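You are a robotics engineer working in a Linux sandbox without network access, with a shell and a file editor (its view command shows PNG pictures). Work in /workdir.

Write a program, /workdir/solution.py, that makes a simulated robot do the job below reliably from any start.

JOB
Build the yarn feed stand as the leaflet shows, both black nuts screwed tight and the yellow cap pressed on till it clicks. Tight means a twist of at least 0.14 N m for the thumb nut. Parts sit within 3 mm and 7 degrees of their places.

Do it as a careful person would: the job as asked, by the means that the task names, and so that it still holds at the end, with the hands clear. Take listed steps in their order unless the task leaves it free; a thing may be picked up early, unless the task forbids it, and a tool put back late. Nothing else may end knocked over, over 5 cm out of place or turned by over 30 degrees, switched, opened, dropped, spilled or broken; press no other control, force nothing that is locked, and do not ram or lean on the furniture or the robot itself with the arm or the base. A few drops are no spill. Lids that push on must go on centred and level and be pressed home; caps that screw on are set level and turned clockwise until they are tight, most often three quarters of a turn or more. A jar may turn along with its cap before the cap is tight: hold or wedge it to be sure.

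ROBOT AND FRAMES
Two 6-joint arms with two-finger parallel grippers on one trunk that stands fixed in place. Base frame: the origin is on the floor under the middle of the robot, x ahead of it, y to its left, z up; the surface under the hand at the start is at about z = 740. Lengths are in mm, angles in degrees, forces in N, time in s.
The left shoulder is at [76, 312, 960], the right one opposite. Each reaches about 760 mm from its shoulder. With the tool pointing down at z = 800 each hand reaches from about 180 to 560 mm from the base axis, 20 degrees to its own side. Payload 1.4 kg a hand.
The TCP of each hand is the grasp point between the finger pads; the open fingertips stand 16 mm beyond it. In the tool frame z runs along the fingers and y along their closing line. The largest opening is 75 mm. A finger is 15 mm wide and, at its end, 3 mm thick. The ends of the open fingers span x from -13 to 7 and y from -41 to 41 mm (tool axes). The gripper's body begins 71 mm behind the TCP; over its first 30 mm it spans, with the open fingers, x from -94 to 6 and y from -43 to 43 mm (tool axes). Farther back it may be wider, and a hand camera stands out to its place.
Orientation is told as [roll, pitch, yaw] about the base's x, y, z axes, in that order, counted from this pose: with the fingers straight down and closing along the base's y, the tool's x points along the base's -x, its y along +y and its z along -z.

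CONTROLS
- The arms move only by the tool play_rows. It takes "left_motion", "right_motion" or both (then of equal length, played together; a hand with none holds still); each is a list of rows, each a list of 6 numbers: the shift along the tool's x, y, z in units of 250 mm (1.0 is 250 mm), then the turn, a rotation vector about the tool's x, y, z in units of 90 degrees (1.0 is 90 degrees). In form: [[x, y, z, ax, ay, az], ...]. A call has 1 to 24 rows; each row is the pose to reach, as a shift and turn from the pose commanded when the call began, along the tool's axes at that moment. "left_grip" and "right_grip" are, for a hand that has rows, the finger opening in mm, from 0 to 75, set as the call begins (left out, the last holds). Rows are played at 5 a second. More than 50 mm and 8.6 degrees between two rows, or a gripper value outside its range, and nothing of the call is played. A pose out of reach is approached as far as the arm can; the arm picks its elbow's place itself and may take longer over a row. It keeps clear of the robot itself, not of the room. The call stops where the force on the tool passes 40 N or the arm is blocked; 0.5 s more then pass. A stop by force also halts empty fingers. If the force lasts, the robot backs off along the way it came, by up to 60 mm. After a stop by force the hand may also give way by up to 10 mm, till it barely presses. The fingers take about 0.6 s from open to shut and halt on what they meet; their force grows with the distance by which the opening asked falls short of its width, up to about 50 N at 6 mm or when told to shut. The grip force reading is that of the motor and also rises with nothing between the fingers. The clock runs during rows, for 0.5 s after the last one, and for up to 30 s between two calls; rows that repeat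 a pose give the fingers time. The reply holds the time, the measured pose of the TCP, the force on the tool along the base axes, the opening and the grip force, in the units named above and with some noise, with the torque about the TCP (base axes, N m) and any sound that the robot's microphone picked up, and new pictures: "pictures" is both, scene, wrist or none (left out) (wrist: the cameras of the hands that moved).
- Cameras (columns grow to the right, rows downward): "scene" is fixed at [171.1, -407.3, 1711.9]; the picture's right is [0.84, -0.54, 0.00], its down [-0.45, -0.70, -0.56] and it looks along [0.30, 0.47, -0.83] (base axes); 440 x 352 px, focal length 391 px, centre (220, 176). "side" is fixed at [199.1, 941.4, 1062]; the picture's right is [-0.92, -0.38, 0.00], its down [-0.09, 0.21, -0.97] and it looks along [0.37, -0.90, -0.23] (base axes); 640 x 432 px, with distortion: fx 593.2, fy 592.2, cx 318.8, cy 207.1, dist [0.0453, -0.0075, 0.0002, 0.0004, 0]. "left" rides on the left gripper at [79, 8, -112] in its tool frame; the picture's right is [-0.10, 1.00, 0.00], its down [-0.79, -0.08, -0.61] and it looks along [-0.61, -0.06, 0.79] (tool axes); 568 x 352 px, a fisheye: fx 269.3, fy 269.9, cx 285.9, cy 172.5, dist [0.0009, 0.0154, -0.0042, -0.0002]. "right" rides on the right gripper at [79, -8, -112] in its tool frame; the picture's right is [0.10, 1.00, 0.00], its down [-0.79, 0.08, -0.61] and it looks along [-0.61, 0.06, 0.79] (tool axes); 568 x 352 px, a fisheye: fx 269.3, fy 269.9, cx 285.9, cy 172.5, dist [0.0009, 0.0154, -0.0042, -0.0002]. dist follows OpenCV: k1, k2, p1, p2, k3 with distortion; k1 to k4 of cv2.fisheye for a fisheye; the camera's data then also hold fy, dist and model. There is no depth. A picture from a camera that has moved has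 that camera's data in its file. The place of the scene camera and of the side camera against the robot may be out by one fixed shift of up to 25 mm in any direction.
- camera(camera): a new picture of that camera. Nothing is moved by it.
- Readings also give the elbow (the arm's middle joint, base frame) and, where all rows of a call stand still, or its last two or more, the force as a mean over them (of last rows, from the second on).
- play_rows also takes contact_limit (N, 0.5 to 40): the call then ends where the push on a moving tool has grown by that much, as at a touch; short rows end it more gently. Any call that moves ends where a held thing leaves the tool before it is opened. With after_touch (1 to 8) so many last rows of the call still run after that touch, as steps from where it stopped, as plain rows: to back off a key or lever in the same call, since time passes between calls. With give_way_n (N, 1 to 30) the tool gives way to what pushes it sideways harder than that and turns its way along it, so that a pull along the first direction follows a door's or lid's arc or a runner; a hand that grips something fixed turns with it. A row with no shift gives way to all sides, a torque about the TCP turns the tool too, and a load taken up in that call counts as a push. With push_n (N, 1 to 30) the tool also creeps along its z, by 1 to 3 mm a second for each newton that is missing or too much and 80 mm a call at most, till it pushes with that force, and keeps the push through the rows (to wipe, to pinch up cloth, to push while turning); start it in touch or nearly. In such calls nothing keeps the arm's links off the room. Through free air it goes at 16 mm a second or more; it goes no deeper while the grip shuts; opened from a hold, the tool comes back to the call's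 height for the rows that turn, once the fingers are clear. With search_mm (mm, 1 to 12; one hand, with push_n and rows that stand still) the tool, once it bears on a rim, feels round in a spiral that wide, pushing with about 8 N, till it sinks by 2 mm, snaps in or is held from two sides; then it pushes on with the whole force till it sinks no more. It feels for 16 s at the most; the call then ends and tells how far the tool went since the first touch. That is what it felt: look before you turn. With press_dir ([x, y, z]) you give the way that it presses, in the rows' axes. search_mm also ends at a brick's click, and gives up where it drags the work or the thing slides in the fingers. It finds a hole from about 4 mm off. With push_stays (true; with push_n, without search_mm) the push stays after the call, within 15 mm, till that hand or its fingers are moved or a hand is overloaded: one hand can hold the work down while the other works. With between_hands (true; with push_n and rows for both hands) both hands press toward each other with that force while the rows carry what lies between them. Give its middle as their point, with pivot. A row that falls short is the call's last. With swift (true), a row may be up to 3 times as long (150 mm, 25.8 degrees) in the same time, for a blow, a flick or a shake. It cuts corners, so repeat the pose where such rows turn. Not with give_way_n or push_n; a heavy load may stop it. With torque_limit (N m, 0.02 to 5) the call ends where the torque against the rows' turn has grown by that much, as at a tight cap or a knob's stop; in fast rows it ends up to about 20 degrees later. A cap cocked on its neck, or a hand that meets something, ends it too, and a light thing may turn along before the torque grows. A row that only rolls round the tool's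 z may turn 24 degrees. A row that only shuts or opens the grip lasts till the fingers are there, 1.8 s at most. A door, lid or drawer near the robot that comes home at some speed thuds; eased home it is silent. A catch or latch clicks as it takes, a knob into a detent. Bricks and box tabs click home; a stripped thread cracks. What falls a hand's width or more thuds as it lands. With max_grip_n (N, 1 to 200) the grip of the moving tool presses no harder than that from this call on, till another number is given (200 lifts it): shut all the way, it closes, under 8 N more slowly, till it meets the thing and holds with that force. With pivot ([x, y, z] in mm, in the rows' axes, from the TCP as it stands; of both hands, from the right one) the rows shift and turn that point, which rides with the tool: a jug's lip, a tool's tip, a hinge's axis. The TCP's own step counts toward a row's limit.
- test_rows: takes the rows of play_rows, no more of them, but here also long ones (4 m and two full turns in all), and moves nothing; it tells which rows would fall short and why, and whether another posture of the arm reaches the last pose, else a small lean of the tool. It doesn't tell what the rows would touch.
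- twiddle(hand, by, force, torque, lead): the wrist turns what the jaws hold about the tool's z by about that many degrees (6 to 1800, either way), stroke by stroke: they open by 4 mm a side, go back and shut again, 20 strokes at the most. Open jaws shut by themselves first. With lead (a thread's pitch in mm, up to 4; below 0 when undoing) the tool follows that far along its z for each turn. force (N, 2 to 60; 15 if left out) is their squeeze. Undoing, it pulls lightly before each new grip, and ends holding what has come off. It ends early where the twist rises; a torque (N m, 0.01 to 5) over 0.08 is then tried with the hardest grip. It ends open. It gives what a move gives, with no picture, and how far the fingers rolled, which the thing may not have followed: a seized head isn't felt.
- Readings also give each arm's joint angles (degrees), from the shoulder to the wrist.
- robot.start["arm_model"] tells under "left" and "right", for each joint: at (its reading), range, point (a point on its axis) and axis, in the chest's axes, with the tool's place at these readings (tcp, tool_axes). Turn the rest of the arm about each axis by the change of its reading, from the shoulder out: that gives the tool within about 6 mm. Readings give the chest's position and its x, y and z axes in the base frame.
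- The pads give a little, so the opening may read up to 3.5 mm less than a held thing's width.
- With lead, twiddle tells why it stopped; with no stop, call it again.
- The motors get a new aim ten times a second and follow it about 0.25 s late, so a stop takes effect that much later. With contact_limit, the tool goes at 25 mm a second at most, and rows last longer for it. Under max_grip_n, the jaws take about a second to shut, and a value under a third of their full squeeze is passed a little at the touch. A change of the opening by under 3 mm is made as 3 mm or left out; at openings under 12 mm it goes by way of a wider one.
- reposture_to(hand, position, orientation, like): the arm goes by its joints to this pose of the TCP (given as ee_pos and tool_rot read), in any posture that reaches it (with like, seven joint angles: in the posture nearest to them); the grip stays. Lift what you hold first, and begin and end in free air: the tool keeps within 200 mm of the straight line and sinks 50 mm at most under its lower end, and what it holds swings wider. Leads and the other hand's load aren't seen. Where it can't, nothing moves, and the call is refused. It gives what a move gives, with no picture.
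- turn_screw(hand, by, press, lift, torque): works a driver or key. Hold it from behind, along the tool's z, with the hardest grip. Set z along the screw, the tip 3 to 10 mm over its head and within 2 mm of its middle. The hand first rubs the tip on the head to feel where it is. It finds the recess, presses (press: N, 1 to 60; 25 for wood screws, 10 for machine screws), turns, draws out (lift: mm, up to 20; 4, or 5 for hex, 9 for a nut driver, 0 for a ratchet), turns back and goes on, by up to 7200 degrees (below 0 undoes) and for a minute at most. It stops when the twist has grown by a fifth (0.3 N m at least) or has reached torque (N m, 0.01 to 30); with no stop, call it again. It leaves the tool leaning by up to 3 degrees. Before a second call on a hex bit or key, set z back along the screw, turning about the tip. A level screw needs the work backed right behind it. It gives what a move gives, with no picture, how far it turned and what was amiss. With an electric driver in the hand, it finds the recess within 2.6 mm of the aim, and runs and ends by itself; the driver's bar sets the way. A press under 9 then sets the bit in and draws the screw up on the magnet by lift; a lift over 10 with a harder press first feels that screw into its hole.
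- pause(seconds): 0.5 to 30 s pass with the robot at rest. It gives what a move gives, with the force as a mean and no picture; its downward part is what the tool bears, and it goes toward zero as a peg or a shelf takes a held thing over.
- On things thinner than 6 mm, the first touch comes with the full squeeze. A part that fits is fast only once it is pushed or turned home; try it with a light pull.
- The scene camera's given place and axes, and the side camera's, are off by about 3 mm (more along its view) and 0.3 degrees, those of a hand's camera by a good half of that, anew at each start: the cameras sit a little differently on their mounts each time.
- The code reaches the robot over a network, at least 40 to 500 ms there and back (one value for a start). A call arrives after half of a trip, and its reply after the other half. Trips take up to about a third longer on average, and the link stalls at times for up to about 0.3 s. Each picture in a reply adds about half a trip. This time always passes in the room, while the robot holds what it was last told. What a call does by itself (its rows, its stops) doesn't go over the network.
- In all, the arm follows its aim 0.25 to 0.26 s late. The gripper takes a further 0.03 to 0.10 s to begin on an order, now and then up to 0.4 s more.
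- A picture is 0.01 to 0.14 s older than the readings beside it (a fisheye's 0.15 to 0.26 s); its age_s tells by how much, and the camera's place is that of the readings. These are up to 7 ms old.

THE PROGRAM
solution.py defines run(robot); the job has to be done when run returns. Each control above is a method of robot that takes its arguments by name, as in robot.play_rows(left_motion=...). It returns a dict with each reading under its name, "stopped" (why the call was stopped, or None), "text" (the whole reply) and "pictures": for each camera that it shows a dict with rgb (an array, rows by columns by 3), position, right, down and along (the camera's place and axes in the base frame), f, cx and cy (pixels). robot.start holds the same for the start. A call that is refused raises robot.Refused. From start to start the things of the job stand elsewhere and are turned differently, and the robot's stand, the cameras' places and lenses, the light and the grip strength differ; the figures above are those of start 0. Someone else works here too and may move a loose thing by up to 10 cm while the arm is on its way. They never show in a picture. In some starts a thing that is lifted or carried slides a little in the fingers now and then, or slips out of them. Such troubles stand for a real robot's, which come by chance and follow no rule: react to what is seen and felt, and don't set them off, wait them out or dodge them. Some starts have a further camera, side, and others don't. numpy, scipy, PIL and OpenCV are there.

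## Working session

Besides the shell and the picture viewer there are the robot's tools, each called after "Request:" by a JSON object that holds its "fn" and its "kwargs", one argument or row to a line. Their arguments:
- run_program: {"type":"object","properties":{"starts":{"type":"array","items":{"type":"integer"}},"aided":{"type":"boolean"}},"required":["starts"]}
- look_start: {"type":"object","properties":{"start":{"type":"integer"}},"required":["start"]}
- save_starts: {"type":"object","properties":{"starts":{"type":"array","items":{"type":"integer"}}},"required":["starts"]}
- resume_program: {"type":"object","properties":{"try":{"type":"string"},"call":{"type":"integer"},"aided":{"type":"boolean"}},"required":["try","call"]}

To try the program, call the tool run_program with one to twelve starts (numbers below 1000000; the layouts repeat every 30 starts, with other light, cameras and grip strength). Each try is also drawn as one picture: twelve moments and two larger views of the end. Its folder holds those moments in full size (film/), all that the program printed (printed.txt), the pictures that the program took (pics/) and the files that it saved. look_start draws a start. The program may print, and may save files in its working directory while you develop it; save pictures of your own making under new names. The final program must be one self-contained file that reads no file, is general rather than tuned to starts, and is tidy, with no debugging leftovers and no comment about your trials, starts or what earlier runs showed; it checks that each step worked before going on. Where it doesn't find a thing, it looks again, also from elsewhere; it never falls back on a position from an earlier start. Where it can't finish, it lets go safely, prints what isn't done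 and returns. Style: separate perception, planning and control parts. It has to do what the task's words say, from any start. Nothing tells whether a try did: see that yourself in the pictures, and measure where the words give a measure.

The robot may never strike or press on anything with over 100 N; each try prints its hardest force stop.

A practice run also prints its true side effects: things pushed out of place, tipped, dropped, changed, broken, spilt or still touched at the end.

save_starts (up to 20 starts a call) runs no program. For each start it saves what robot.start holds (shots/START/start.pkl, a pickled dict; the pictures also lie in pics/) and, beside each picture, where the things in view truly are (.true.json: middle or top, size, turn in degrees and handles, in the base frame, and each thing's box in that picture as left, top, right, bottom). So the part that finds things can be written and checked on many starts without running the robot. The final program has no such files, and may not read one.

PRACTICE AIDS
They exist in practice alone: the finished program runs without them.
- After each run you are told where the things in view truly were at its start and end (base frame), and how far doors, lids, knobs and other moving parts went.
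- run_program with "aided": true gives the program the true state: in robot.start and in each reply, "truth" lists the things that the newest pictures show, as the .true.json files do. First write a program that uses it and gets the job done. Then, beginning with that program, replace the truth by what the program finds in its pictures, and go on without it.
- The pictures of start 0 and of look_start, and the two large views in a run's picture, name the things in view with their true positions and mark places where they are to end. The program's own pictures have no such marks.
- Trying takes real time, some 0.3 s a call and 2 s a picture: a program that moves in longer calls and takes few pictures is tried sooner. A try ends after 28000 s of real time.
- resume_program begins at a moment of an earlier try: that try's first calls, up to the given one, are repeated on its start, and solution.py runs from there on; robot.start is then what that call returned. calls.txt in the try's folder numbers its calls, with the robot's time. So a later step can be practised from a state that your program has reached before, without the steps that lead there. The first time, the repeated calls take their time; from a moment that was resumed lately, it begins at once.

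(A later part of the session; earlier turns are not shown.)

```bash
cd /workdir && cat src/a_geometry.py src/b_models.py
```

```text
"""Builds the yarn feed stand with two arms and their hand cameras.

Geometry    rigid motions, convex solids, the arm's joint chain
Models      the shapes and colours of the parts and of the gripper
Perception  fits the shapes to pictures; one filter holds the parts' places and the arms' errors
Planning    grasps, viewpoints and routes that are within reach and keep clear of things
Control     moves of the soft joints, with their friction allowed for
Job         the leaflet's steps, each checked before the next

Lengths are in mm, angles in radians, forces in N.
"""
from contextlib import contextmanager, suppress
from itertools import pairwise, product

import cv2
import numpy as np
from scipy.optimize import lsq_linear
from scipy.spatial import ConvexHull
from scipy.spatial.distance import cdist
from scipy.spatial.transform import Rotation

DEG = np.pi / 180
UP = np.array([0.0, 0.0, 1.0])
TABLE_Z = 740.0
LEAFLET_X = 660.0  # the leaflet stands beyond this line
TOOL_DOWN = np.diag([-1.0, 1.0, -1.0])
RANDOM = np.random.default_rng(0)


# ======================================================================================
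# Geometry
# ======================================================================================

def skew(v):
    return np.cross(np.eye(3), np.asarray(v, float)[..., None, :])


def rotation(vector):
    """Rotation matrices of rotation vectors."""
    angle = np.linalg.norm(vector, axis=-1)[..., None, None] + 1e-12
    k = skew(vector) / angle
    return np.eye(3) + np.sin(angle) * k + (1 - np.cos(angle)) * k @ k


def pose(turn, place):
    place = np.asarray(place, float)
    result = np.zeros(np.broadcast_shapes(turn.shape[:-2], place.shape[:-1]) + (4, 4))
    result[..., :3, :3], result[..., :3, 3], result[..., 3, 3] = turn, place, 1
    return result


def shift(x=0.0, y=0.0, z=0.0):
    return pose(np.eye(3), [x, y, z])


def upright(place, yaw=0.0):
    return pose(rotation(np.multiply.outer(yaw, UP)), place)


def invert(frame):
    back = np.swapaxes(frame[..., :3, :3], -1, -2)
    return pose(back, -(back @ frame[..., :3, 3:])[..., 0])


def apply(frame, points):
    """Points (n, 3) or one point, given in the frame, in the frame's parent."""
    points = np.asarray(points, float)
    place = frame[..., :3, 3] if points.ndim == 1 else frame[..., None, :3, 3]
    return points @ np.swapaxes(frame[..., :3, :3], -1, -2) + place


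def twist(six):
    """The motion made of a shift (first three) and a rotation vector (last three)."""
    six = np.asarray(six, float)
    return pose(rotation(six[..., 3:]), six[..., :3])


def untwist(frame):
    place = frame[..., :3, 3]
    turn = Rotation.from_matrix(frame[..., :3, :3].reshape(-1, 3, 3)).as_rotvec()
    return np.concatenate([place, turn.reshape(place.shape)], axis=-1)


def adjoint(frame):
    """Takes small twists in the frame's axes to twists in its parent's."""
    result = np.zeros((6, 6))
    result[:3, :3] = result[3:, 3:] = frame[:3, :3]
    result[:3, 3:] = skew(frame[:3, 3]) @ frame[:3, :3]
    return result


def spread(shifts, turns):
    """Covariance of a twist with these standard deviations."""
    return np.diag(np.r_[np.broadcast_to(shifts, 3), np.broadcast_to(turns, 3)] ** 2.0)


def yaw_of(frame):
    return np.arctan2(frame[1, 0], frame[0, 0])


def lean_of(frame):
    return np.arccos(np.clip(frame[2, 2], -1, 1))


def wrap(angle, period=2 * np.pi):
    return (angle + period / 2) % period - period / 2


def line(start, end, step=2.5):
    """Samples of an edge: rows of a point and the stretch of edge that it stands for."""
    start, end = np.asarray(start, float), np.asarray(end, float)
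    count = int(np.clip(np.linalg.norm(end - start) / step, 2, 50))
    stride = (end - start) / count
    return np.c_[start + np.outer(np.arange(count) + 0.5, stride), np.tile(stride, (count, 1))]


def circle(x, y, z, radius):
    count = int(np.clip(radius * 3, 12, 48))
    angle = (np.arange(count) + 0.5) * 2 * np.pi / count
    cos, sin, stride = np.cos(angle), np.sin(angle), 2 * np.pi * radius / count
    return np.c_[x + radius * cos, y + radius * sin, z + 0 * cos, -sin * stride, cos * stride, 0 * cos]


def rectangle(x, y, z, half_x, half_y):
    corners = [(x + i * half_x, y + j * half_y, z) for i, j in ((-1, -1), (1, -1), (1, 1), (-1, 1))]
    return np.vstack([line(corners[i - 1], corners[i]) for i in range(4)])


class Solid:
    """A convex solid, kept as the planes round the given corners."""

    def __init__(self, corners, colour=None):
        self.corners, self.colour = np.array(corners, float), colour
        self.planes = np.unique(ConvexHull(self.corners).equations.round(5), axis=0)
        self.centre = (self.corners.min(0) + self.corners.max(0)) / 2
        self.radius = np.linalg.norm(self.corners - self.centre, axis=1).max()

    def distance(self, points):
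        """Lower bound of the points' distances to the solid; below zero inside it."""
        to_ball = np.linalg.norm(points - self.centre, axis=-1) - self.radius
        return np.maximum((points @ self.planes[:, :3].T + self.planes[:, 3]).max(-1), to_ball)

    def hit(self, eye, rays):
        """How far each unit ray from the eye runs until it enters the solid."""
        depth = np.full(len(rays), np.inf)
        to_centre = self.centre - eye
        near = to_centre @ to_centre - (rays @ to_centre) ** 2 < self.radius ** 2
        if near.any():
            rate = rays[near] @ self.planes[:, :3].T
            rate[np.abs(rate) < 1e-9] = 1e-9
            reach = -(self.planes[:, :3] @ eye + self.planes[:, 3] + 0.05) / rate
            enter = np.where(rate < 0, reach, -np.inf).max(1)
            leave = np.where(rate > 0, reach, np.inf).min(1)
            depth[near] = np.where((leave > enter) & (enter > 0), enter, np.inf)
        return depth


class Box(Solid):
    def __init__(self, half_x, half_y, bottom, top, colour=None, at=(0, 0)):
        feet = list(product((at[0] - half_x, at[0] + half_x), (at[1] - half_y, at[1] + half_y)))
        super().__init__([(*foot, z) for foot in feet for z in (bottom, top)], colour)
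        self.outline = np.vstack([rectangle(*at, z, half_x, half_y) for z in (bottom, top)]
                                 + [line((*foot, bottom), (*foot, top)) for foot in feet])

    def edges(self, eye):
        return self.outline


class Drum(Solid):
    """An upright cylinder, or a cut cone where a top radius is given."""

    def __init__(self, radius, bottom, top, colour=None, at=(0, 0), top_radius=None):
        self.at, self.ends = at, ((radius, bottom), (top_radius or radius, top))
        super().__init__([self.rim(end, k * np.pi / 8) for end in self.ends for k in range(16)], colour)
        self.rims = np.vstack([circle(*at, z, r) for r, z in self.ends])

    def rim(self, end, angle):
        return self.at[0] + end[0] * np.cos(angle), self.at[1] + end[0] * np.sin(angle), end[1]

    def edges(self, eye):
        (r0, z0), (r1, z1) = self.ends
        dx, dy = eye[:2] - self.at
        radius = r0 + (r1 - r0) * (eye[2] - z0) / (z1 - z0)
        facing, half = np.arctan2(dy, dx), np.arccos(np.clip(radius / np.hypot(dx, dy), -1, 1))
        flanks = [line(*(self.rim(end, facing + s * half) for end in self.ends)) for s in (-1, 1)]
        return np.vstack([self.rims] + flanks)


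class Chain:
    """An arm's six joints as the robot describes them."""

    JOINTS = [0, 1, 3, 4, 5, 6]

    def __init__(self, start, side):
        model = start["arm_model"][side]
        chest = pose(np.array(start["chest axes"]).T, start["chest position"])
        self.rest = np.radians(model["at"])[self.JOINTS]
        self.limits = np.radians(model["range"])[self.JOINTS].T
        self.points = apply(chest, np.array(model["point"])[self.JOINTS])
        axes = np.array(model["axis"])[self.JOINTS] @ chest[:3, :3].T
        self.axes = axes / np.linalg.norm(axes, axis=1, keepdims=True)
        self.tool = twist(untwist(chest @ pose(np.array(model["tool_axes"]).T, model["tcp"])))

    def links(self, joints, errors=None):
        """How each link has moved from its rest place, with small errors in the joints' seats."""
        turns = rotation(self.axes * (joints - self.rest)[..., None])
        steps = pose(turns, self.points - (turns @ self.points[..., None])[..., 0])
        if errors is not None:
            steps = pose(np.eye(3), self.points) @ twist(errors) @ pose(np.eye(3), -self.points) @ steps
        for i in range(1, 6):
            steps[..., i, :, :] = steps[..., i - 1, :, :] @ steps[..., i, :, :]
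        return steps

    def forward(self, joints):
        return self.links(joints)[..., 5, :, :] @ self.tool

    def skeleton(self, links):
        """The joints' points and axes."""
        turns = links[..., :3, :3]
        return (turns @ self.points[..., None])[..., 0] + links[..., :3, 3], (turns @ self.axes[..., None])[..., 0]

    def jacobian(self, joints, point=(0, 0, 0)):
        """Speed of a point of the tool, and the tool's turning, for each joint (base axes)."""
        links = self.links(joints)
        points, axes = self.skeleton(links)
        lever = apply(links[..., 5, :, :] @ self.tool, point)[..., None, :] - points
        return np.swapaxes(np.concatenate([np.cross(axes, lever), axes], -1), -1, -2)

    def solve(self, targets, guess, forward=None):
        """Joint angles for tool poses, and by how much each pose is missed."""
        joints = np.array(np.broadcast_to(guess, targets.shape[:-2] + (6,)))
        weight = np.repeat([1.0, 200.0], 3)
        for _ in range(25):
            tool = (forward or self.forward)(joints)
            turn = targets[..., :3, :3] @ np.swapaxes(tool[..., :3, :3], -1, -2)
            miss = untwist(pose(turn, targets[..., :3, 3] - tool[..., :3, 3])) * weight
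            if np.abs(miss).max() < 0.02:
                break
            slope = self.jacobian(joints) * weight[:, None]
            back = np.swapaxes(slope, -1, -2)
            step = np.linalg.solve(back @ slope + 20 * np.eye(6), back @ miss[..., None])[..., 0]
            step /= np.maximum(1, np.abs(step).max(-1, keepdims=True) / 0.35)
            joints = np.clip(joints + step, *self.limits)
        return joints, np.linalg.norm(miss, axis=-1)


# ======================================================================================
# Models: each shape stands on z = 0 of its own frame
# ======================================================================================

# Ranges of hue (degrees), saturation, and brightness against the table's.
COLOURS = {
    "table": ((120, 175), (0.1, 0.5), (0.35, 9)),
    "plate": ((-180, 360), (-1, 0.15), (0.5, 9)),
    "silver": ((-180, 360), (-1, 0.17), (0.6, 9)),
    "black": ((-180, 360), (-1, 0.5), (-1, 0.6)),
    "wood": ((26, 45), (0.23, 0.6), (0.25, 9)),
    "brass": ((30, 53), (0.47, 2), (0.2, 9)),
    "yellow": ((44, 62), (0.58, 2), (0.25, 9)),
    "orange": ((12, 29), (0.55, 2), (0.25, 9)),
    "red": ((-12, 10), (0.58, 2), (0.12, 9)),
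    "pink": ((-25, 10), (0.2, 0.55), (0.3, 9)),
    "blue": ((213, 240), (0.5, 2), (0.12, 9)),
    "slate": ((182, 213), (0.19, 0.55), (0.25, 9)),
}


class Shape:
    """Solids and drawn edges of a kind of thing; `period` is the yaw after which it looks the same."""

    def __init__(self, solids, marks=(), period=0.0):
        self.solids, self.marks, self.period = solids, list(marks), period
        self.colour = solids[0].colour
        corners = np.vstack([solid.corners for solid in solids])
        self.low, self.high = corners.min(0), corners.max(0)
        self.centre, self.size = (self.low + self.high) / 2, np.linalg.norm(self.high - self.low) / 2
        self.height, self.radius = self.high[2], self.high[1]
        body, margin = solids[0], np.clip(self.size / 2, 8, 20) * np.array([1, 1, 0])
        cloud = RANDOM.uniform(body.corners.min(0) - margin, body.corners.max(0) + margin, (6000, 3))
        self.inside, self.around = cloud[body.distance(cloud) < -1][:120], cloud[body.distance(cloud) > 2][:120]

    def edges(self, eye):
        return np.vstack([solid.edges(eye) for solid in self.solids] + self.marks)


def ring_shape(radius, height, bore, colour):
    return Shape([Drum(radius, 0, height, colour)], [circle(0, 0, height, bore)])


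def cone_shape(colour):
    return Shape([Drum(27, 3.8, 80.8, colour, top_radius=18.9), Drum(11.05, 82.8, 89.7, "wood")],
                 [circle(0, 0, 89.7, 4.7)])


# Places on the base; its x runs to the right along the long side, its y to the rear.
POSTS = {"left": (-45.0, -39.7), "right": (45.0, -39.7)}
SPINDLES = {"left": (-90.1, 35.3), "right": (90.1, 35.3)}
SOCKET = (0.0, 35.3)
PLATE_TOP, COLLAR_TOP, SHAFT_TOP, POST_TOP, SPINDLE_TOP, SOCKET_TOP = 12.7, 25.3, 61.6, 70.5, 78.5, 43.3
MAST_SHOULDER, TENON_TOP, PIN_TOP, MAST_IN_BLOCK = 159.1, 172.2, 182.7, 6.0
THREAD_PITCH = 1.0


def base_shape():
    solids = [Box(130, 74.4, 0, PLATE_TOP, "plate"), Box(16, 16, PLATE_TOP, SOCKET_TOP, "plate", SOCKET)]
    for at in POSTS.values():
        solids += [Drum(10.6, PLATE_TOP, COLLAR_TOP, at=at), Drum(3.9, COLLAR_TOP, SHAFT_TOP, at=at),
                   Drum(2.8, SHAFT_TOP, POST_TOP - 1, at=at)]
    solids += [Drum(3.9, PLATE_TOP, SPINDLE_TOP - 1, at=at) for at in SPINDLES.values()]
    marks = [rectangle(*SOCKET, SOCKET_TOP, 9.05, 9.05), rectangle(100.3, -53.4, PLATE_TOP, 24.8, 4.9)]
    return Shape(solids, marks, 2 * np.pi)


SHAPES = {
    "base": base_shape(),
    "strip": Shape([Box(110, 25.7, 0, 7.6, "wood")], period=np.pi),
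    "block": Shape([Box(35, 35, 0, 30.7, "wood")], period=np.pi / 2),
    "tension disc": ring_shape(17.05, 8.8, 4.1, "silver"),
    "wax ring": ring_shape(15.0, 11.7, 4.1, "pink"),
    "brass weight": ring_shape(12.9, 9.7, 4.1, "brass"),
    "thumb nut": ring_shape(12.7, 11.5, 2.9, "black"),
    "cone seat": ring_shape(26.8, 9.9, 4.0, "orange"),
    "red cone": cone_shape("red"),
    "blue cone": cone_shape("blue"),
    "mast": Shape([Box(9, 9, 0, MAST_SHOULDER), Box(4.8, 4.8, MAST_SHOULDER, TENON_TOP),
                   Drum(2.7, TENON_TOP, PIN_TOP)], period=np.pi / 2),
    "guide bar": Shape([Box(105, 11.9, 0, 12.9, "slate")],
                       [rectangle(0, 0, 12.9, 5.35, 5.35)]
                       + [circle(x, 0, 12.9, r) for x in (-89.8, 89.8) for r in (6.5, 2.4)], np.pi),
    "cap": Shape([Drum(10.9, 0, 12.3, "yellow"), Drum(10.9, 12.3, 16.6, "yellow", top_radius=7)]),
}
FIXTURES = ("base", "strip", "block")
KIT = {"base": 1, "strip": 2, "block": 1, "red cone": 1, "blue cone": 1, "cone seat": 2, "guide bar": 1,
       "cap": 1, "wax ring": 2, "tension disc": 2, "thumb nut": 2, "brass weight": 2}

# The gripper in tool axes. A finger's sections are (z, far x, near x, thickness).
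FINGER_SECTIONS = np.array([(16, -3, 7, 3), (9, -7, 9.5, 3.5), (-19, -28, 10, 7), (-54, -52, 10, 23),
                            (-71, -64, 9, 25)], float)
FINGERS = [Solid([(x, side * y, z) for z, far, near, thick in sections
                  for x in (far - 1, near + 1) for y in (-0.8, thick + 1)])
           for side in (-1, 1) for sections in (FINGER_SECTIONS[:3], FINGER_SECTIONS[2:])]
FINGERTIP = (7.0, 0.0, 16.0)
PALM = Box(52, 46, -200, -63, at=(-43, 0))
LIMB = Box(38, 38, -30, 270)

TRUNK = Box(150, 480, TABLE_Z, 1030)  # in the base frame


def gripper_balls():
    """Balls (x, y, z, radius, jaw) that fill the gripper; jaw is -1 or 1 on a finger, else 0."""
    balls = []
    for z in (14, 9, 3, -4, -12, -22, -34, -47, -60):
        far, near, thick = (np.interp(-z, -FINGER_SECTIONS[:, 0], FINGER_SECTIONS[:, k]) for k in (1, 2, 3))
        radius = max(2, thick / 2)
        for x, jaw in product(np.linspace(far + radius, near - radius, 3 if z > 0 else 5), (-1, 1)):
            balls.append((x, jaw * radius, z, radius, jaw))
    balls += [(x, y, -85, 20, 0) for x in (-75, -43, -11) for y in (-32, 0, 32)]
    balls += [(-44.6, 0, z, 44, 0) for z in (-125, -165)]
    balls += [(81, 0, -115, 24, 0), (50, 0, -125, 18, 0), (20, 0, -130, 18, 0)]
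    return np.array(balls)


GRIPPER_BALLS = gripper_balls()
```

```bash
cd /workdir && sed -n 1,400p src/c_perception.py
```

```text
# ======================================================================================
# Perception
# ======================================================================================

def read_tool(reply, side):
    turn = Rotation.from_euler("xyz", reply[side + "_tool_rot"], degrees=True).as_matrix()
    return pose(turn @ TOOL_DOWN, reply[side + "_ee_pos"])


class View:
    """One fisheye picture of a hand camera, with the maps that shapes are matched against."""

    TABLE_COLOUR = np.array([0.72, 1.0, 0.84], np.float32)

    def __init__(self, picture, hand):
        self.hand = hand
        self.focal = np.array([picture["f"], picture["fy"]])
        self.centre = np.array([picture["cx"], picture["cy"]])
        self.distortion = np.r_[np.asarray(picture["dist"])[::-1], 1.0]
        raw = picture["rgb"].astype(np.float32) + 1
        smooth = cv2.GaussianBlur(raw, (0, 0), 0.8)
        red, blue = smooth[..., 0] / smooth[..., 1], smooth[..., 2] / smooth[..., 1]
        table = (red > 0.55) & (red < 0.85) & (blue > 0.68) & (blue < 0.98) & (blue > red) & (smooth[..., 1] > 45)
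        if table.mean() > 0.05:
            hand.table_colour = np.median(smooth[table], axis=0)
        gain = self.TABLE_COLOUR / hand.table_colour
        self.rgb, self.hsv = raw * gain, cv2.cvtColor(smooth * gain, cv2.COLOR_RGB2HSV)
        self.last = np.array(raw.shape[1::-1]) - 1
        self.maps = {}

    def project(self, points):
        off_axis = np.hypot(points[..., 0], points[..., 1]) + 1e-9
        angle = np.minimum(np.arctan2(off_axis, points[..., 2]), 1.5)
        bent = angle * np.polyval(self.distortion, angle ** 2)
        return points[..., :2] * (bent / off_axis)[..., None] * self.focal + self.centre

    def rays(self, pixels):
        flat = (pixels - self.centre) / self.focal
        angle = bent = np.linalg.norm(flat, axis=-1, keepdims=True) + 1e-9
        for _ in range(5):
            angle = bent / np.polyval(self.distortion, angle ** 2)
        return np.concatenate([flat / bent * np.sin(angle), np.cos(angle)], -1)

    def shows(self, pixels):
        in_frame = ((pixels > 3) & (pixels < self.last - 3)).all(-1)
        return in_frame & (np.linalg.norm((pixels - self.centre) / self.focal, axis=-1) < 1.06)

    def index(self, pixels):
        whole = np.clip(pixels + 0.5, 0, self.last).astype(int)
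        return whole[..., 1], whole[..., 0]

    def colour(self, name):
        """How well each pixel has the named colour, 0 to 1."""
        if name not in self.maps:
            hue, saturation, value = cv2.split(self.hsv)
            channels = ((hue + 60) % 360 - 60, saturation, value)
            fits = [np.clip(np.minimum(channel - low, high - channel) / soft + 0.5, 0, 1)
                    for channel, (low, high), soft in zip(channels, COLOURS[name], (5, 0.08, 0.2))]
            self.maps[name] = fits[0] * fits[1] * fits[2]
        return self.maps[name]

    def edge_maps(self, blur):
        """Strength of edges across each of eight directions, 0 to 1."""
        if blur not in self.maps:
            red, green, blue = cv2.split(cv2.GaussianBlur(np.log(self.rgb + 0.12), (0, 0), blur))
            features = np.dstack([red - green, blue - green, 0.45 * green]) * blur
            dx, dy = cv2.Sobel(features, cv2.CV_32F, 1, 0), cv2.Sobel(features, cv2.CV_32F, 0, 1)
            xx, xy, yy = (dx * dx).sum(2), (dx * dy).sum(2), (dy * dy).sum(2)
            angles = np.arange(8, dtype=np.float32)[:, None, None] * np.float32(np.pi / 8)
            power = xx * np.cos(angles) ** 2 + xy * np.sin(2 * angles) + yy * np.sin(angles) ** 2
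            self.maps[blur] = np.sqrt(np.clip(power, 0, 1))
        return self.maps[blur]

    def find_edges(self, pixels, normals, reach):
        """Offset along each normal to the likeliest edge near the pixel, and that edge's contrast."""
        steps = np.arange(-np.ceil(2 * reach) - 1, np.ceil(2 * reach) + 1.1, 0.5)
        along, profile = normals[:, ::-1] * [1, -1], 0
        for side in (-1, 0, 1):
            grid = ((pixels + side * along)[:, None] + steps[:, None] * normals[:, None]).astype(np.float32)
            profile = profile + cv2.remap(self.rgb, grid[..., 0], grid[..., 1], cv2.INTER_CUBIC) / 3
        slope = np.linalg.norm(profile[:, 2:] - profile[:, :-2], axis=2)
        before, here, after, steps = slope[:, :-2], slope[:, 1:-1], slope[:, 2:], steps[2:-2]
        merit = ((here >= before) & (here > after)) * np.sqrt(here) * np.exp(-0.5 * (steps / reach) ** 2)
        best = (np.arange(len(pixels)), merit.argmax(1))
        curve = np.minimum(before[best] - 2 * here[best] + after[best], -1e-9)
        offset = steps[best[1]] + np.clip(0.25 * (before[best] - after[best]) / curve, -0.5, 0.5)
        return offset, np.where(merit[best] > 0, here[best], 0)


class Belief:
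    """A Kalman filter over all that is estimated; its users each own a block of the state."""

    def __init__(self):
        self.mean, self.cov = np.zeros(0), np.zeros((0, 0))

    def add(self, cov, mean=0.0):
        block = slice(len(self.mean), len(self.mean) + len(cov))
        self.mean, self.cov = np.pad(self.mean, (0, len(cov))), np.pad(self.cov, (0, len(cov)))
        self.mean[block], self.cov[block, block] = mean, cov
        return block

    def fade(self, block, keep, cov):
        """Keeps a share of what is known of the block and adds new uncertainty."""
        self.mean[block] *= keep
        self.cov[block] *= keep
        self.cov[:, block] *= keep
        self.cov[block, block] += cov

    def redefine(self, block, slope):
        """Restarts the block at zero as a linear function of the state so far."""
        rows = slope @ self.cov
        self.cov[block], self.cov[:, block] = rows, rows.T
        self.cov[block, block], self.mean[block] = rows @ slope.T, 0

    def fuse(self, predict, information):
        """`predict` gives a measurement's slope in the state and what it leaves unexplained."""
        prior = self.mean.copy()
        for _ in range(3):
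            slope, rest = predict()
            cross = self.cov @ slope.T
            gain = cross @ np.linalg.solve(np.eye(len(rest)) + information @ slope @ cross, information)
            self.mean = prior + gain @ (rest + slope @ (self.mean - prior))
        self.cov -= gain @ cross.T
        self.cov = (self.cov + self.cov.T) / 2


class Hand:
    """Where a hand and its camera truly are, from the readings and the arm's learnt errors."""

    WOBBLE = spread(0.7, 0.16 * DEG)

    def __init__(self, belief, start, side):
        self.belief, self.side, self.chain = belief, side, Chain(start, side)
        seats = np.zeros((36, 36))
        for i, axis in enumerate(self.chain.axes):
            seat = spread(2.5 if i == 0 else 0.7, 0.08 * DEG)
            seat[3:, 3:] += np.outer(axis, axis) * (1.8 * DEG) ** 2
            seats[6 * i:6 * i + 6, 6 * i:6 * i + 6] = seat
        self.seats = belief.add(seats)
        self.sag = belief.add(np.diag(np.radians([0, 1, 1, 3, 4, 1]) ** 2), np.radians([0, 0, 0, 5, 3, 0]))
        self.play = belief.add(np.diag([0.15, 0.05, 0.05, 0.05, 0.1, 0.1]) ** 2, [0.55, 0.06, 0.04, 0.02, 0.19, 0.1])
        self.wobble = belief.add(self.WOBBLE)
        self.mount = belief.add(spread(1.8, 0.25 * DEG))
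        picture = start["pictures"][side]
        camera = pose(np.c_[picture["right"], picture["down"], picture["along"]], picture["position"])
        self.camera_in_tool = twist(untwist(invert(read_tool(start, side)) @ camera))
        self.table_colour = View.TABLE_COLOUR * 110
        self.joints, self.slack, self.opening = self.chain.rest, np.zeros(6), start[side + "_gripper_width"]

    def moved(self, joints, aim, opening):
        """Takes in new readings. What the error model leaves over changes as the arm moves, most at full stretch."""
        slack = np.clip(joints - aim, -0.45 * DEG, 0.45 * DEG)
        way = np.linalg.norm(joints - self.joints) + np.linalg.norm(slack - self.slack)
        keep = np.exp(-way / (25 * DEG)) * (1 - 0.12 * min(1, way / DEG))
        stretch = np.interp(joints[2], [30 * DEG, 62 * DEG], [1, 0]) ** 2
        self.belief.fade(self.wobble, keep, (1 - keep ** 2) * (self.WOBBLE + spread(4 * stretch, 0.25 * DEG * stretch)))
        self.joints, self.slack, self.opening = joints, slack, opening

    def strained(self):
        """A load has come or gone, which bends the arm by an unknown amount."""
        self.belief.fade(self.wobble, 1, 6 * self.WOBBLE)

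    def levers(self, joints):
        """The lever (m) of the gripper's weight about each joint."""
        return -self.chain.jacobian(joints, (-40, 0, -110))[..., 2, :] / 1000

    def links(self, joints, slack):
        mean = self.belief.mean
        bent = joints + mean[self.sag] * self.levers(joints) + mean[self.play] * slack
        return self.chain.links(bent, mean[self.seats].reshape(6, 6))

    def tool_at(self, joints, slack=0.0):
        return self.links(joints, slack)[..., 5, :, :] @ self.chain.tool @ twist(self.belief.mean[self.wobble])

    @property
    def pose(self):
        return self.tool_at(self.joints, self.slack)

    @property
    def mounting(self):
        return self.camera_in_tool @ twist(self.belief.mean[self.mount])

    @property
    def camera(self):
        return self.pose @ self.mounting

    def slope(self):
        """The hand's small motion, as a twist in the base frame, for each number of the state."""
        result = np.zeros((6, len(self.belief.mean)))
        links = self.links(self.joints, self.slack)
        points, axes = self.chain.skeleton(links)
        turns = [np.eye(3)] + list(links[:5, :3, :3])
        result[:, self.seats] = np.hstack([adjoint(pose(turn, point)) for turn, point in zip(turns, points)])
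        screws = np.c_[np.cross(points, axes), axes].T
        result[:, self.sag], result[:, self.play] = screws * self.levers(self.joints), screws * self.slack
        result[:, self.wobble] = adjoint(self.pose)
        return result

    def camera_slope(self):
        result = self.slope()
        result[:, self.mount] = adjoint(self.camera)
        return result

    def touches(self, point, height):
        """Takes in that a point of the tool rests on a surface of this height."""
        def predict():
            place = apply(self.pose, point)
            return np.r_[UP, np.cross(place, UP)][None] @ self.slope(), np.array([height - place[2]])

        self.belief.fuse(predict, np.eye(1) / 0.6 ** 2)

    def solids(self):
        """The gripper and the forearm as (frame, solid)."""
        tool = self.pose
        points, axes = self.chain.skeleton(self.links(self.joints, self.slack))
        along = (points[3] - points[2]) / np.linalg.norm(points[3] - points[2])
        forearm = pose(np.c_[np.cross(axes[2], along), axes[2], along], points[2])
        jaws = [tool @ shift(y=side * self.opening / 2) for side in (-1, -1, 1, 1)]
        return list(zip(jaws, FINGERS)) + [(tool, PALM), (forearm, LIMB)]


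class Thing:
    """A part or fixture, placed relative to what carries it: a thing, a hand or (None) the table."""

    def __init__(self, belief, kind):
        self.belief, self.kind, self.shape = belief, kind, SHAPES[kind]
        self.block = belief.add(np.zeros((6, 6)))
        self.parent, self.local = None, np.eye(4)
        self.known, self.last_seen = False, None
        self.only_from = None  # a small thing seen from this one point alone may be a mere likeness
        self.place, self.seated = None, False  # where it has been put, and whether it has been seen to sit there
        self.span = 0.0  # the fingers' opening when they took it

    @property
    def seat(self):
        return self.local if self.parent is None else self.parent.pose @ self.local

    @property
    def pose(self):
        return self.seat @ twist(self.belief.mean[self.block])

    def held_by(self):
        return self.parent if isinstance(self.parent, Hand) else None

    def slope(self):
        result = np.zeros((6, len(self.belief.mean))) if self.parent is None else self.parent.slope()
        result[:, self.block] += adjoint(pose(self.seat[:3, :3], self.pose[:3, 3]))
        return result

    def put(self, parent, local, cov):
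        """Starts the estimate anew at a pose in the parent's frame."""
        self.parent, self.local, self.known = parent, local, True
        self.belief.fade(self.block, 0, cov)

    def lose(self):
        self.last_seen = self.pose[:3, 3]
        self.parent, self.known, self.place, self.seated = None, False, None, False

    @contextmanager
    def supposed(self, frame):
        """For planning, the thing is taken to stand elsewhere for a while."""
        kept, (self.parent, self.local) = (self.parent, self.local), (None, frame)
        yield
        self.parent, self.local = kept

    def loose(self):
        return self.known and not (self.place or self.held_by() or self.kind in FIXTURES)

    def pass_to(self, hand):
        """From now on the thing moves with this hand."""
        frame = self.pose
        self.belief.redefine(self.block, adjoint(invert(frame)) @ (self.slope() - hand.slope()))
        self.parent, self.local, self.span = hand, invert(hand.pose) @ frame, hand.opening

    def slipped_out(self):
        return abs(self.parent.opening - self.span) > 4

    def loosen(self, cov):
        self.belief.fade(self.block, 1, cov)

    def nudged(self):
        """A seated thing has been touched, and may lean otherwise within the play of its seat."""
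        if self.seated:
            self.belief.fade(self.block, 0.3, spread(0.25, np.radians([0.6, 0.6, 0.3])))

    def play(self):
        """How far the thing may shift unnoticed, as a covariance in its own axes."""
        turns = bool(self.shape.period)
        if self.held_by():
            carry = adjoint(invert(self.pose) @ self.parent.pose)
            return carry @ spread((4, 0.3, 4), np.radians([1, 7, 1])) @ carry.T
        if self.parent:
            return spread((0.7, 0.7, 6), np.radians([2, 2, 0]))
        return spread((8, 8, 0.2), (0, 0, 7 * DEG * turns))

    def doubt(self, other):
        """By how much the place of the thing's foot is uncertain, seen from another thing."""
        slope = (adjoint(invert(self.pose)) @ (self.slope() - other.slope()))[:3]
        return np.sqrt(np.linalg.eigvalsh(slope @ self.belief.cov @ slope.T).max())

    def centred_in(self, hand):
        """Takes in that the fingers have shut evenly on the thing."""
        def predict():
            frame = self.pose @ shift(z=(invert(self.pose) @ hand.pose)[2, 3].clip(0, self.shape.height))
            local = invert(hand.pose) @ frame
            slope = adjoint(pose(local[:3, :3], [0, 0, 0])) @ adjoint(invert(frame)) @ (self.slope() - hand.slope())
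            return slope[1:2], -local[1:2, 3]

        self.belief.fuse(predict, np.eye(1) / 0.6 ** 2)


class Match:
    """The fit of one shape to one view; `frame` is the shape's pose in the camera's frame."""

    def __init__(self, view, shape, frame, cov, others):
        self.view, self.shape, self.frame, self.others = view, shape, frame, others
        self.prior, self.cov = frame, cov
        self.edge_share = self.least_share = self.colour_share = self.contrast = self.surprise = 0.0
        self.render()

    def first_hits(self, points):
        """For the rays to points of the shape: their lengths, where they end, and on which solid."""
        points = apply(self.frame, points)
        lengths = np.linalg.norm(points, axis=1)
        rays = points / lengths[:, None]
        own = [(invert(self.frame), solid) for solid in self.shape.solids]
        depths = np.array([solid.hit(back[:3, 3], rays @ back[:3, :3].T) for back, solid in own + self.others])
        depths = np.vstack([np.full(len(rays), 1e6), depths])
        return lengths, depths.min(0), depths.argmin(0) - 1

    def render(self):
        """Picks the samples of edges and of colour that the view should show."""
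        shape, view = self.shape, self.view
        edges = shape.edges(invert(self.frame)[:3, 3])
        points = np.vstack([edges[:, :3], shape.inside, shape.around])
        role = np.repeat([0, 1, 2], [len(edges), len(shape.inside), len(shape.around)])
        lengths, depths, hits = self.first_hits(points)
        shown = view.shows(view.project(apply(self.frame, points)))
        alike = np.array([solid.colour == shape.colour for solid in shape.solids]
                         + [solid.colour == shape.colour for _, solid in self.others] + [False])[hits]
        own = (hits >= 0) & (hits < len(shape.solids))
        self.edges = edges[(shown & (depths > lengths - 0.4))[role == 0]]
        self.inside = points[shown & (role == 1) & own & alike]
        self.around = points[shown & (role == 2) & ~own & ~alike & (depths > lengths)]
        self.exposure = (shown & own)[role == 1].mean()
        self.length = self.outline()[2].sum()

    def outline(self):
        """The edge samples' pixels, normals and lengths in the picture."""
        pixels = self.view.project(apply(self.frame, self.edges[:, :3]))
        along = (self.view.project(apply(self.frame, self.edges[:, :3] + 0.01 * self.edges[:, 3:])) - pixels) * 100
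        lengths = np.linalg.norm(along, axis=1) + 1e-9
        return pixels, along[:, ::-1] * [1, -1] / lengths[:, None], np.minimum(lengths, 4)

    def flow(self, points):
        """The points' pixels, and how these move with each number of a twist of the shape."""
        nudges = np.vstack([np.zeros(6), np.eye(6) * 1e-4])
        pixels = self.view.project(apply(self.frame @ twist(nudges), points))
        return pixels[0], (pixels[1:] - pixels[0]) * 1e4

    def blur(self, cov):
        """By how many pixels the edges are uncertain."""
        flow = self.flow(self.edges[:, :3])[1]
        return np.sqrt(np.einsum("ink,ij,jnk->n", flow, cov, flow).mean())

    def sighted(self, sway):
        """Takes in that the shape's middle is on its line of sight to within so many mm."""
        pixel = self.flow(self.shape.centre[None])[1][:, 0].T
        noise = (sway * self.view.focal[0] / np.linalg.norm(apply(self.frame, self.shape.centre))) ** 2 * np.eye(2)
        self.cov = self.cov - self.cov @ pixel.T @ np.linalg.solve(pixel @ self.cov @ pixel.T + noise, pixel @ self.cov)

    def fit(self):
        self.search()
        self.refine()
        return self

    def visible(self):
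        return self.length > 25 and len(self.edges) >= 12

    def search(self):
        """Narrows down the pose by drawing from its uncertainty and keeping the best draws."""
        cov, precision = self.cov, np.linalg.inv(self.cov + spread(0.3, 0.2 * DEG))
        for _ in range(7):
            if not self.visible() or (blur := self.blur(cov)) < 1.0:
                return
            values, vectors = np.linalg.eigh(cov)
            draws = RANDOM.normal(size=(1500 if blur > 4 else 500, 6)) * np.sqrt(np.abs(values)) @ vectors.T * 1.3
            draws[0] = 0
            away = draws + untwist(invert(self.prior) @ self.frame)
            merit = self.merit(draws, 3.0 if blur > 6 else 1.5 if blur > 2 else 1.0)
            best = draws[np.argsort(0.006 * (away @ precision * away).sum(1) - merit)[:12]]
            self.frame = self.frame @ twist(best[:2].mean(0))
            cov = 0.7 * np.cov(best.T) + 0.1 * cov
            self.render()

    def merit(self, draws, blur):
        def pixels(points):
            centre, flow = self.flow(points)
```

```bash
cd /workdir && sed -n 401,700p src/c_perception.py
```

```text
            return self.view.index(centre + np.tensordot(draws, flow, 1))

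        some = slice(None, None, len(self.edges) // 250 + 1)
        _, normals, lengths = (part[some] for part in self.outline())
        direction = np.round(np.arctan2(normals[:, 1], normals[:, 0]) * 8 / np.pi).astype(int) % 8
        merit = self.view.edge_maps(blur)[(direction, *pixels(self.edges[some, :3]))] @ lengths / lengths.sum()
        for points, weight in ((self.inside, 0.4), (self.around, -0.3)):
            if self.shape.colour and len(points) > 8:
                merit += weight * self.view.colour(self.shape.colour)[pixels(points[:70])].mean(1)
        return merit

    def refine(self):
        """Fits the edges to a fraction of a pixel and rates the result."""
        for reach in (2.0, 1.5, 1.0, 1.0):
            if not self.visible():
                return
            pixels, normals, lengths = self.outline()
            offsets, contrast = self.view.find_edges(pixels, normals, reach)
            slope = np.einsum("ink,nk->ni", self.flow(self.edges[:, :3])[1], normals)
            clear = np.clip((contrast - 0.025) / 0.1, 0, 1)
            weights = lengths / 4 * clear / (1 + (offsets / (0.45 * reach)) ** 2) / 0.4 ** 2
            information, pull = slope.T @ (slope * weights[:, None]), slope.T @ (weights * offsets)
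            to_prior = untwist(invert(self.frame) @ self.prior)
            step = np.linalg.solve(np.eye(6) + self.cov @ information, self.cov @ pull + to_prior)
            self.measured = self.frame @ twist(step), np.linalg.solve(
                information + np.diag(np.repeat([1e-3, 1.0], 3)), pull - information @ step)
            self.frame = self.frame @ twist(step)
        self.information = np.linalg.solve(np.eye(6) + information @ self.model_error(), information)
        away = untwist(invert(self.prior) @ self.frame) + self.measured[1]
        self.surprise = away @ np.linalg.solve(np.eye(6) + self.information @ self.cov, self.information @ away)
        met = lengths * ((np.abs(offsets - slope @ step) < 0.8) & (contrast > 0.045))
        across = self.edges[:, 3:5] ** 2 / (self.edges[:, 3:] ** 2).sum(1, keepdims=True)
        self.edge_share, self.least_share = met.sum() / lengths.sum(), (met @ across / (lengths @ across + 3)).min()
        self.colour_share, around = (self.coloured(points) for points in (self.inside, self.around))
        self.contrast = self.colour_share - around

    def coloured(self, points):
        if not self.shape.colour or len(points) < 4:
            return 0.5
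        return self.view.colour(self.shape.colour)[self.view.index(self.view.project(apply(self.frame, points)))].mean()

    def model_error(self):
        """What slightly wrong sizes and edges make of the pose, however many samples there are."""
        middle = self.edges[:, :3].mean(0)
        sight = middle - invert(self.frame)[:3, 3]
        slip = 0.07 + 0.1 * np.linalg.norm(sight) / self.view.focal[0]
        share = 1.3 * slip / np.sqrt(((self.edges[:, :3] - middle) ** 2).sum(1).mean())
        cov = spread(slip, share)
        cov[:3, :3] += np.outer(sight, sight) * share ** 2
        carry = adjoint(shift(*middle))
        return carry @ cov @ carry.T

    def confirmed(self):
        return (self.visible() and self.surprise < 40 and self.edge_share > 0.45
                and self.edge_share + self.colour_share / 2 > 0.75)

    def doubtful(self):
        return self.length > 90 and self.exposure > 0.3 and (self.edge_share < 0.72 or self.surprise > 25)

    def absent(self):
        return self.length > 55 and self.exposure > 0.7 and self.edge_share < 0.4 and self.colour_share < 0.15

    def convincing(self):
        needed = 0.78 if self.shape.size < 45 else 0.66
        return (self.length > 55 and self.exposure > 0.55 and self.edge_share > needed and self.least_share > 0.45
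                and self.contrast > 0.4 and self.on_table())

    def on_table(self):
        """Whether the bare ground round the foot has the table's colour; this rules out printed likenesses."""
        foot = self.shape.around * [1.2, 1.2, 0]
        pixels = self.view.project(apply(self.frame, foot))
        bare = self.view.shows(pixels) & (self.first_hits(foot)[2] < 0)
        return bare.mean() < 0.25 or self.view.colour("table")[self.view.index(pixels[bare])].mean() > 0.35


class World:
    """All things and both hands, kept up to date from the hand cameras' pictures."""

    def __init__(self, start):
        self.belief = Belief()
        self.hands = {side: Hand(self.belief, start, side) for side in ("left", "right")}
        self.things = [Thing(self.belief, kind) for kind, count in KIT.items() for _ in range(count)]
        self.things.append(Thing(self.belief, "mast"))

    def all(self, kind):
        return [thing for thing in self.things if thing.kind == kind]

    def one(self, kind):
        return self.all(kind)[0]

    def standing(self):
        return [thing for thing in self.things if thing.known and not thing.held_by()]

    def held(self, hand):
        return next((thing for thing in self.things if thing.held_by() is hand), None)

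    def solids(self, without=()):
        """The known things' solids as (frame, solid)."""
        frames = [(thing.pose, thing) for thing in self.things if thing.known and thing not in without]
        return [(frame, solid) for frame, thing in frames for solid in thing.shape.solids]

    def room_round(self, thing, frames):
        """The gap between a thing at each of these poses and all others."""
        points = apply(frames, thing.shape.inside)
        return np.min([solid.distance(apply(invert(frame), points)).min(-1)
                       for frame, solid in self.solids([thing])], axis=0)

    def relation(self, thing, hand):
        """The thing's pose in the hand's camera, and that pose's slope in the state."""
        frame = thing.pose
        return invert(hand.camera) @ frame, adjoint(invert(frame)) @ (thing.slope() - hand.camera_slope())

    def match(self, thing, view, play=0.0):
        frame, slope = self.relation(thing, view.hand)
        solids = self.solids([thing]) + [pair for hand in self.hands.values() for pair in hand.solids()]
        camera = view.hand.camera
        others = [(invert(place) @ camera, solid) for place, solid in solids]
        sight = apply(frame, thing.shape.centre)
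        sight_line = sight / np.linalg.norm(sight)
        others = [(back, solid) for back, solid in others
                  if np.linalg.norm(np.cross(solid.centre - back[:3, 3], back[:3, :3] @ sight_line))
                  < solid.radius + 1.3 * thing.shape.size + 30]
        return Match(view, thing.shape, frame, slope @ self.belief.cov @ slope.T + play, others)

    def accept(self, thing, match):
        fitted, rest = match.measured

        def predict():
            frame, slope = self.relation(thing, match.view.hand)
            return slope, untwist(invert(frame) @ fitted) + rest

        self.belief.fuse(predict, match.information)

    def rematch(self, thing, match):
        """Tries whether the thing fits clearly better if it has shifted, and if so takes that in."""
        play = thing.play()
        wider = self.match(thing, match.view, play).fit()
        better = wider.confirmed() and wider.edge_share > max(0.7, match.edge_share + 0.15 * (match.surprise < 40))
        if better:
            thing.loosen(play)
            self.accept(thing, wider)
        return better

    def track(self, thing, views, may_shift=True):
        """Updates a known thing. Gives True if it is seen, False if it should have been, else None."""
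        seen = None
        for view in views:
            match = self.match(thing, view).fit()
            if may_shift and not thing.seated and match.doubtful() and self.rematch(thing, match):
                self.track(thing, [other for other in views if other is not view], may_shift=False)
                return True
            if match.confirmed():
                self.accept(thing, match)
                seen = True
                if thing.only_from is not None and np.linalg.norm(view.hand.camera[:3, 3] - thing.only_from) > 60:
                    thing.only_from = None if match.convincing() else thing.only_from
            elif not seen and match.visible() and match.exposure > 0.5:
                seen = False
                if may_shift and thing.loose() and match.absent():
                    thing.lose()
                    break
        return seen

    @staticmethod
    def in_sight(thing, view):
        points = apply(invert(view.hand.camera) @ thing.pose, thing.shape.inside)
        return view.shows(view.project(points)).mean() > 0.1 and np.linalg.norm(points, axis=1).min() < 650

    def support(self, places):
        """Height of the surface at these places: the table, a strip or the base plate."""
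        heights = np.full(len(places), TABLE_Z)
        for thing in self.all("strip") + self.all("base"):
            if thing.known:
                slab = thing.shape.solids[0]
                over = (np.abs(apply(invert(thing.pose), places)[:, :2]) < slab.corners.max(0)[:2]).all(1)
                heights[over] = TABLE_Z + slab.corners[:, 2].max()
        return heights

    def candidates(self, shape, view, loose):
        """Upright poses at which the view has the shape's colour inside its outline and not round it."""
        def rate(frames, count):
            inside, around = (colour[view.index(view.project(apply(invert(camera) @ frames, points[:count])))].mean(1)
                              for points in (shape.inside, shape.around))
            return inside - around

        colour, camera = view.colour(shape.colour), view.hand.camera
        pixels = np.argwhere(colour > 0.6)[:, ::-1]
        rays = view.rays(pixels) @ camera[:3, :3].T
        rays = rays[(rays[:, 2] < -0.3) & view.shows(pixels)]
        if len(rays) < 15:
            return []
        rays = rays[RANDOM.integers(len(rays), size=5000)]
        yaws = RANDOM.uniform(0, shape.period, len(rays))
        points = (rotation(np.outer(yaws, UP)) @ RANDOM.choice(shape.inside, len(rays))[..., None])[..., 0]
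        heights = TABLE_Z
        for _ in range(2):
            places = camera[:3, 3] + rays * ((heights + points[:, 2] - camera[2, 3]) / rays[:, 2])[:, None] - points
            heights = self.support(places) if loose else heights
        frames = upright(places, yaws)[(places[:, 0] > 150) & (places[:, 0] < 880) & (np.abs(places[:, 1]) < 600)]
        merit, found = rate(frames, 40), []
        while len(found) < 6 and len(merit) and merit.max() > 0.2:
            best = first = frames[merit.argmax()]
            for scale in (0.2, 0.1, 0.05):
                steps = RANDOM.normal(0, scale, (150, 3)) * [shape.size, shape.size, 1.5 * bool(shape.period)]
                tries = best @ upright(steps * [1, 1, 0], steps[:, 2])
                best = tries[rate(tries, 120).argmax()]
            found.append(best)
            for frame in (first, best):
                near = np.linalg.norm(frames[:, :3, 3] - frame[:3, 3], axis=1) < max(12, 0.4 * shape.size)
                merit[near & (frames[:, :3, 0] @ frame[:3, 0] > (0 if shape.period > np.pi else -2))] = 0
        return found

    def free(self, thing, frame):
        """Whether the thing would stand clear of all known things there."""
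        points = apply(frame, thing.shape.inside)
        return all((solid.distance(apply(invert(place), points)) < 0).mean() < 0.1
                   for place, solid in self.solids([other for other in self.things if thing in (other, other.parent)]))

    def discover(self, thing, view):
        """Looks all over the view for a thing whose place is not known."""
        shape, rated = thing.shape, []
        anywhere = spread((60, 60, 0.2), (0, 0, 7 * DEG * bool(shape.period)))
        for frame in self.candidates(shape, view, thing.kind not in FIXTURES):
            thing.put(None, frame, anywhere)
            match = self.match(thing, view)
            match.sighted(2 + shape.size / 18)
            for _ in range(2):
                if match.fit().contrast < 0.4 or match.edge_share > 0.85:
                    break
            if match.convincing() and self.free(thing, view.hand.camera @ match.frame):
                rated.append((match.edge_share + match.contrast / 2, frame, match))
        thing.known = False
        if rated:
            _, frame, match = max(rated, key=lambda entry: entry[0])
            thing.put(None, frame, anywhere)
            thing.only_from = view.hand.camera[:3, 3] if shape.size < 100 else None
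            self.accept(thing, match)
        return thing.known

    def discover_mast(self, view):
        """The mast has no colour to go by, so it is looked for in its block and in the socket."""
        mast = self.one("mast")
        for kind, foot in (("block", (0, 0, MAST_IN_BLOCK)), ("base", (*SOCKET, PLATE_TOP + 1))):
            if self.one(kind).known:
                mast.put(self.one(kind), shift(*foot), spread(0.3, DEG))
                if mast.last_seen is None and kind == "block":
                    return
                match = self.match(mast, view).fit()
                if match.confirmed() and match.length > 150 and match.edge_share > 0.75:
                    return self.accept(mast, match)
        mast.known = False

    def relocate(self, fixture, view):
        """A fixture that does not show where it stood may have been moved; if it is not found, it stays."""
        frame, state = fixture.local, (self.belief.mean.copy(), self.belief.cov.copy())
        found = self.discover(fixture, view)
        if not found:
            fixture.local, fixture.known, (self.belief.mean, self.belief.cov) = frame, True, state
        return found

    def survey(self, views):
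        """Tracks what is known and looks for the rest. Tells for each thing what tracking has given."""
        seen = {thing: self.track(thing, [view for view in views if self.in_sight(thing, view)])
                for thing in self.things if thing.known}
        for view in views:
            for thing in seen:
                if thing.kind in FIXTURES and seen[thing] is False:
                    seen[thing] = self.relocate(thing, view)
            seen.update(dict.fromkeys(self.discover_all(view), True))
        return seen

    def discover_all(self, view):
        """Looks for the missing things, first for what the parts may lie on; gives those found."""
        missing = [thing for thing in self.things if not thing.known]
        for kind in KIT:
            for thing in self.all(kind):
                if not thing.known and not self.discover(thing, view):
                    break
        if not self.one("mast").known:
            self.discover_mast(view)
        return [thing for thing in missing if thing.known]
```

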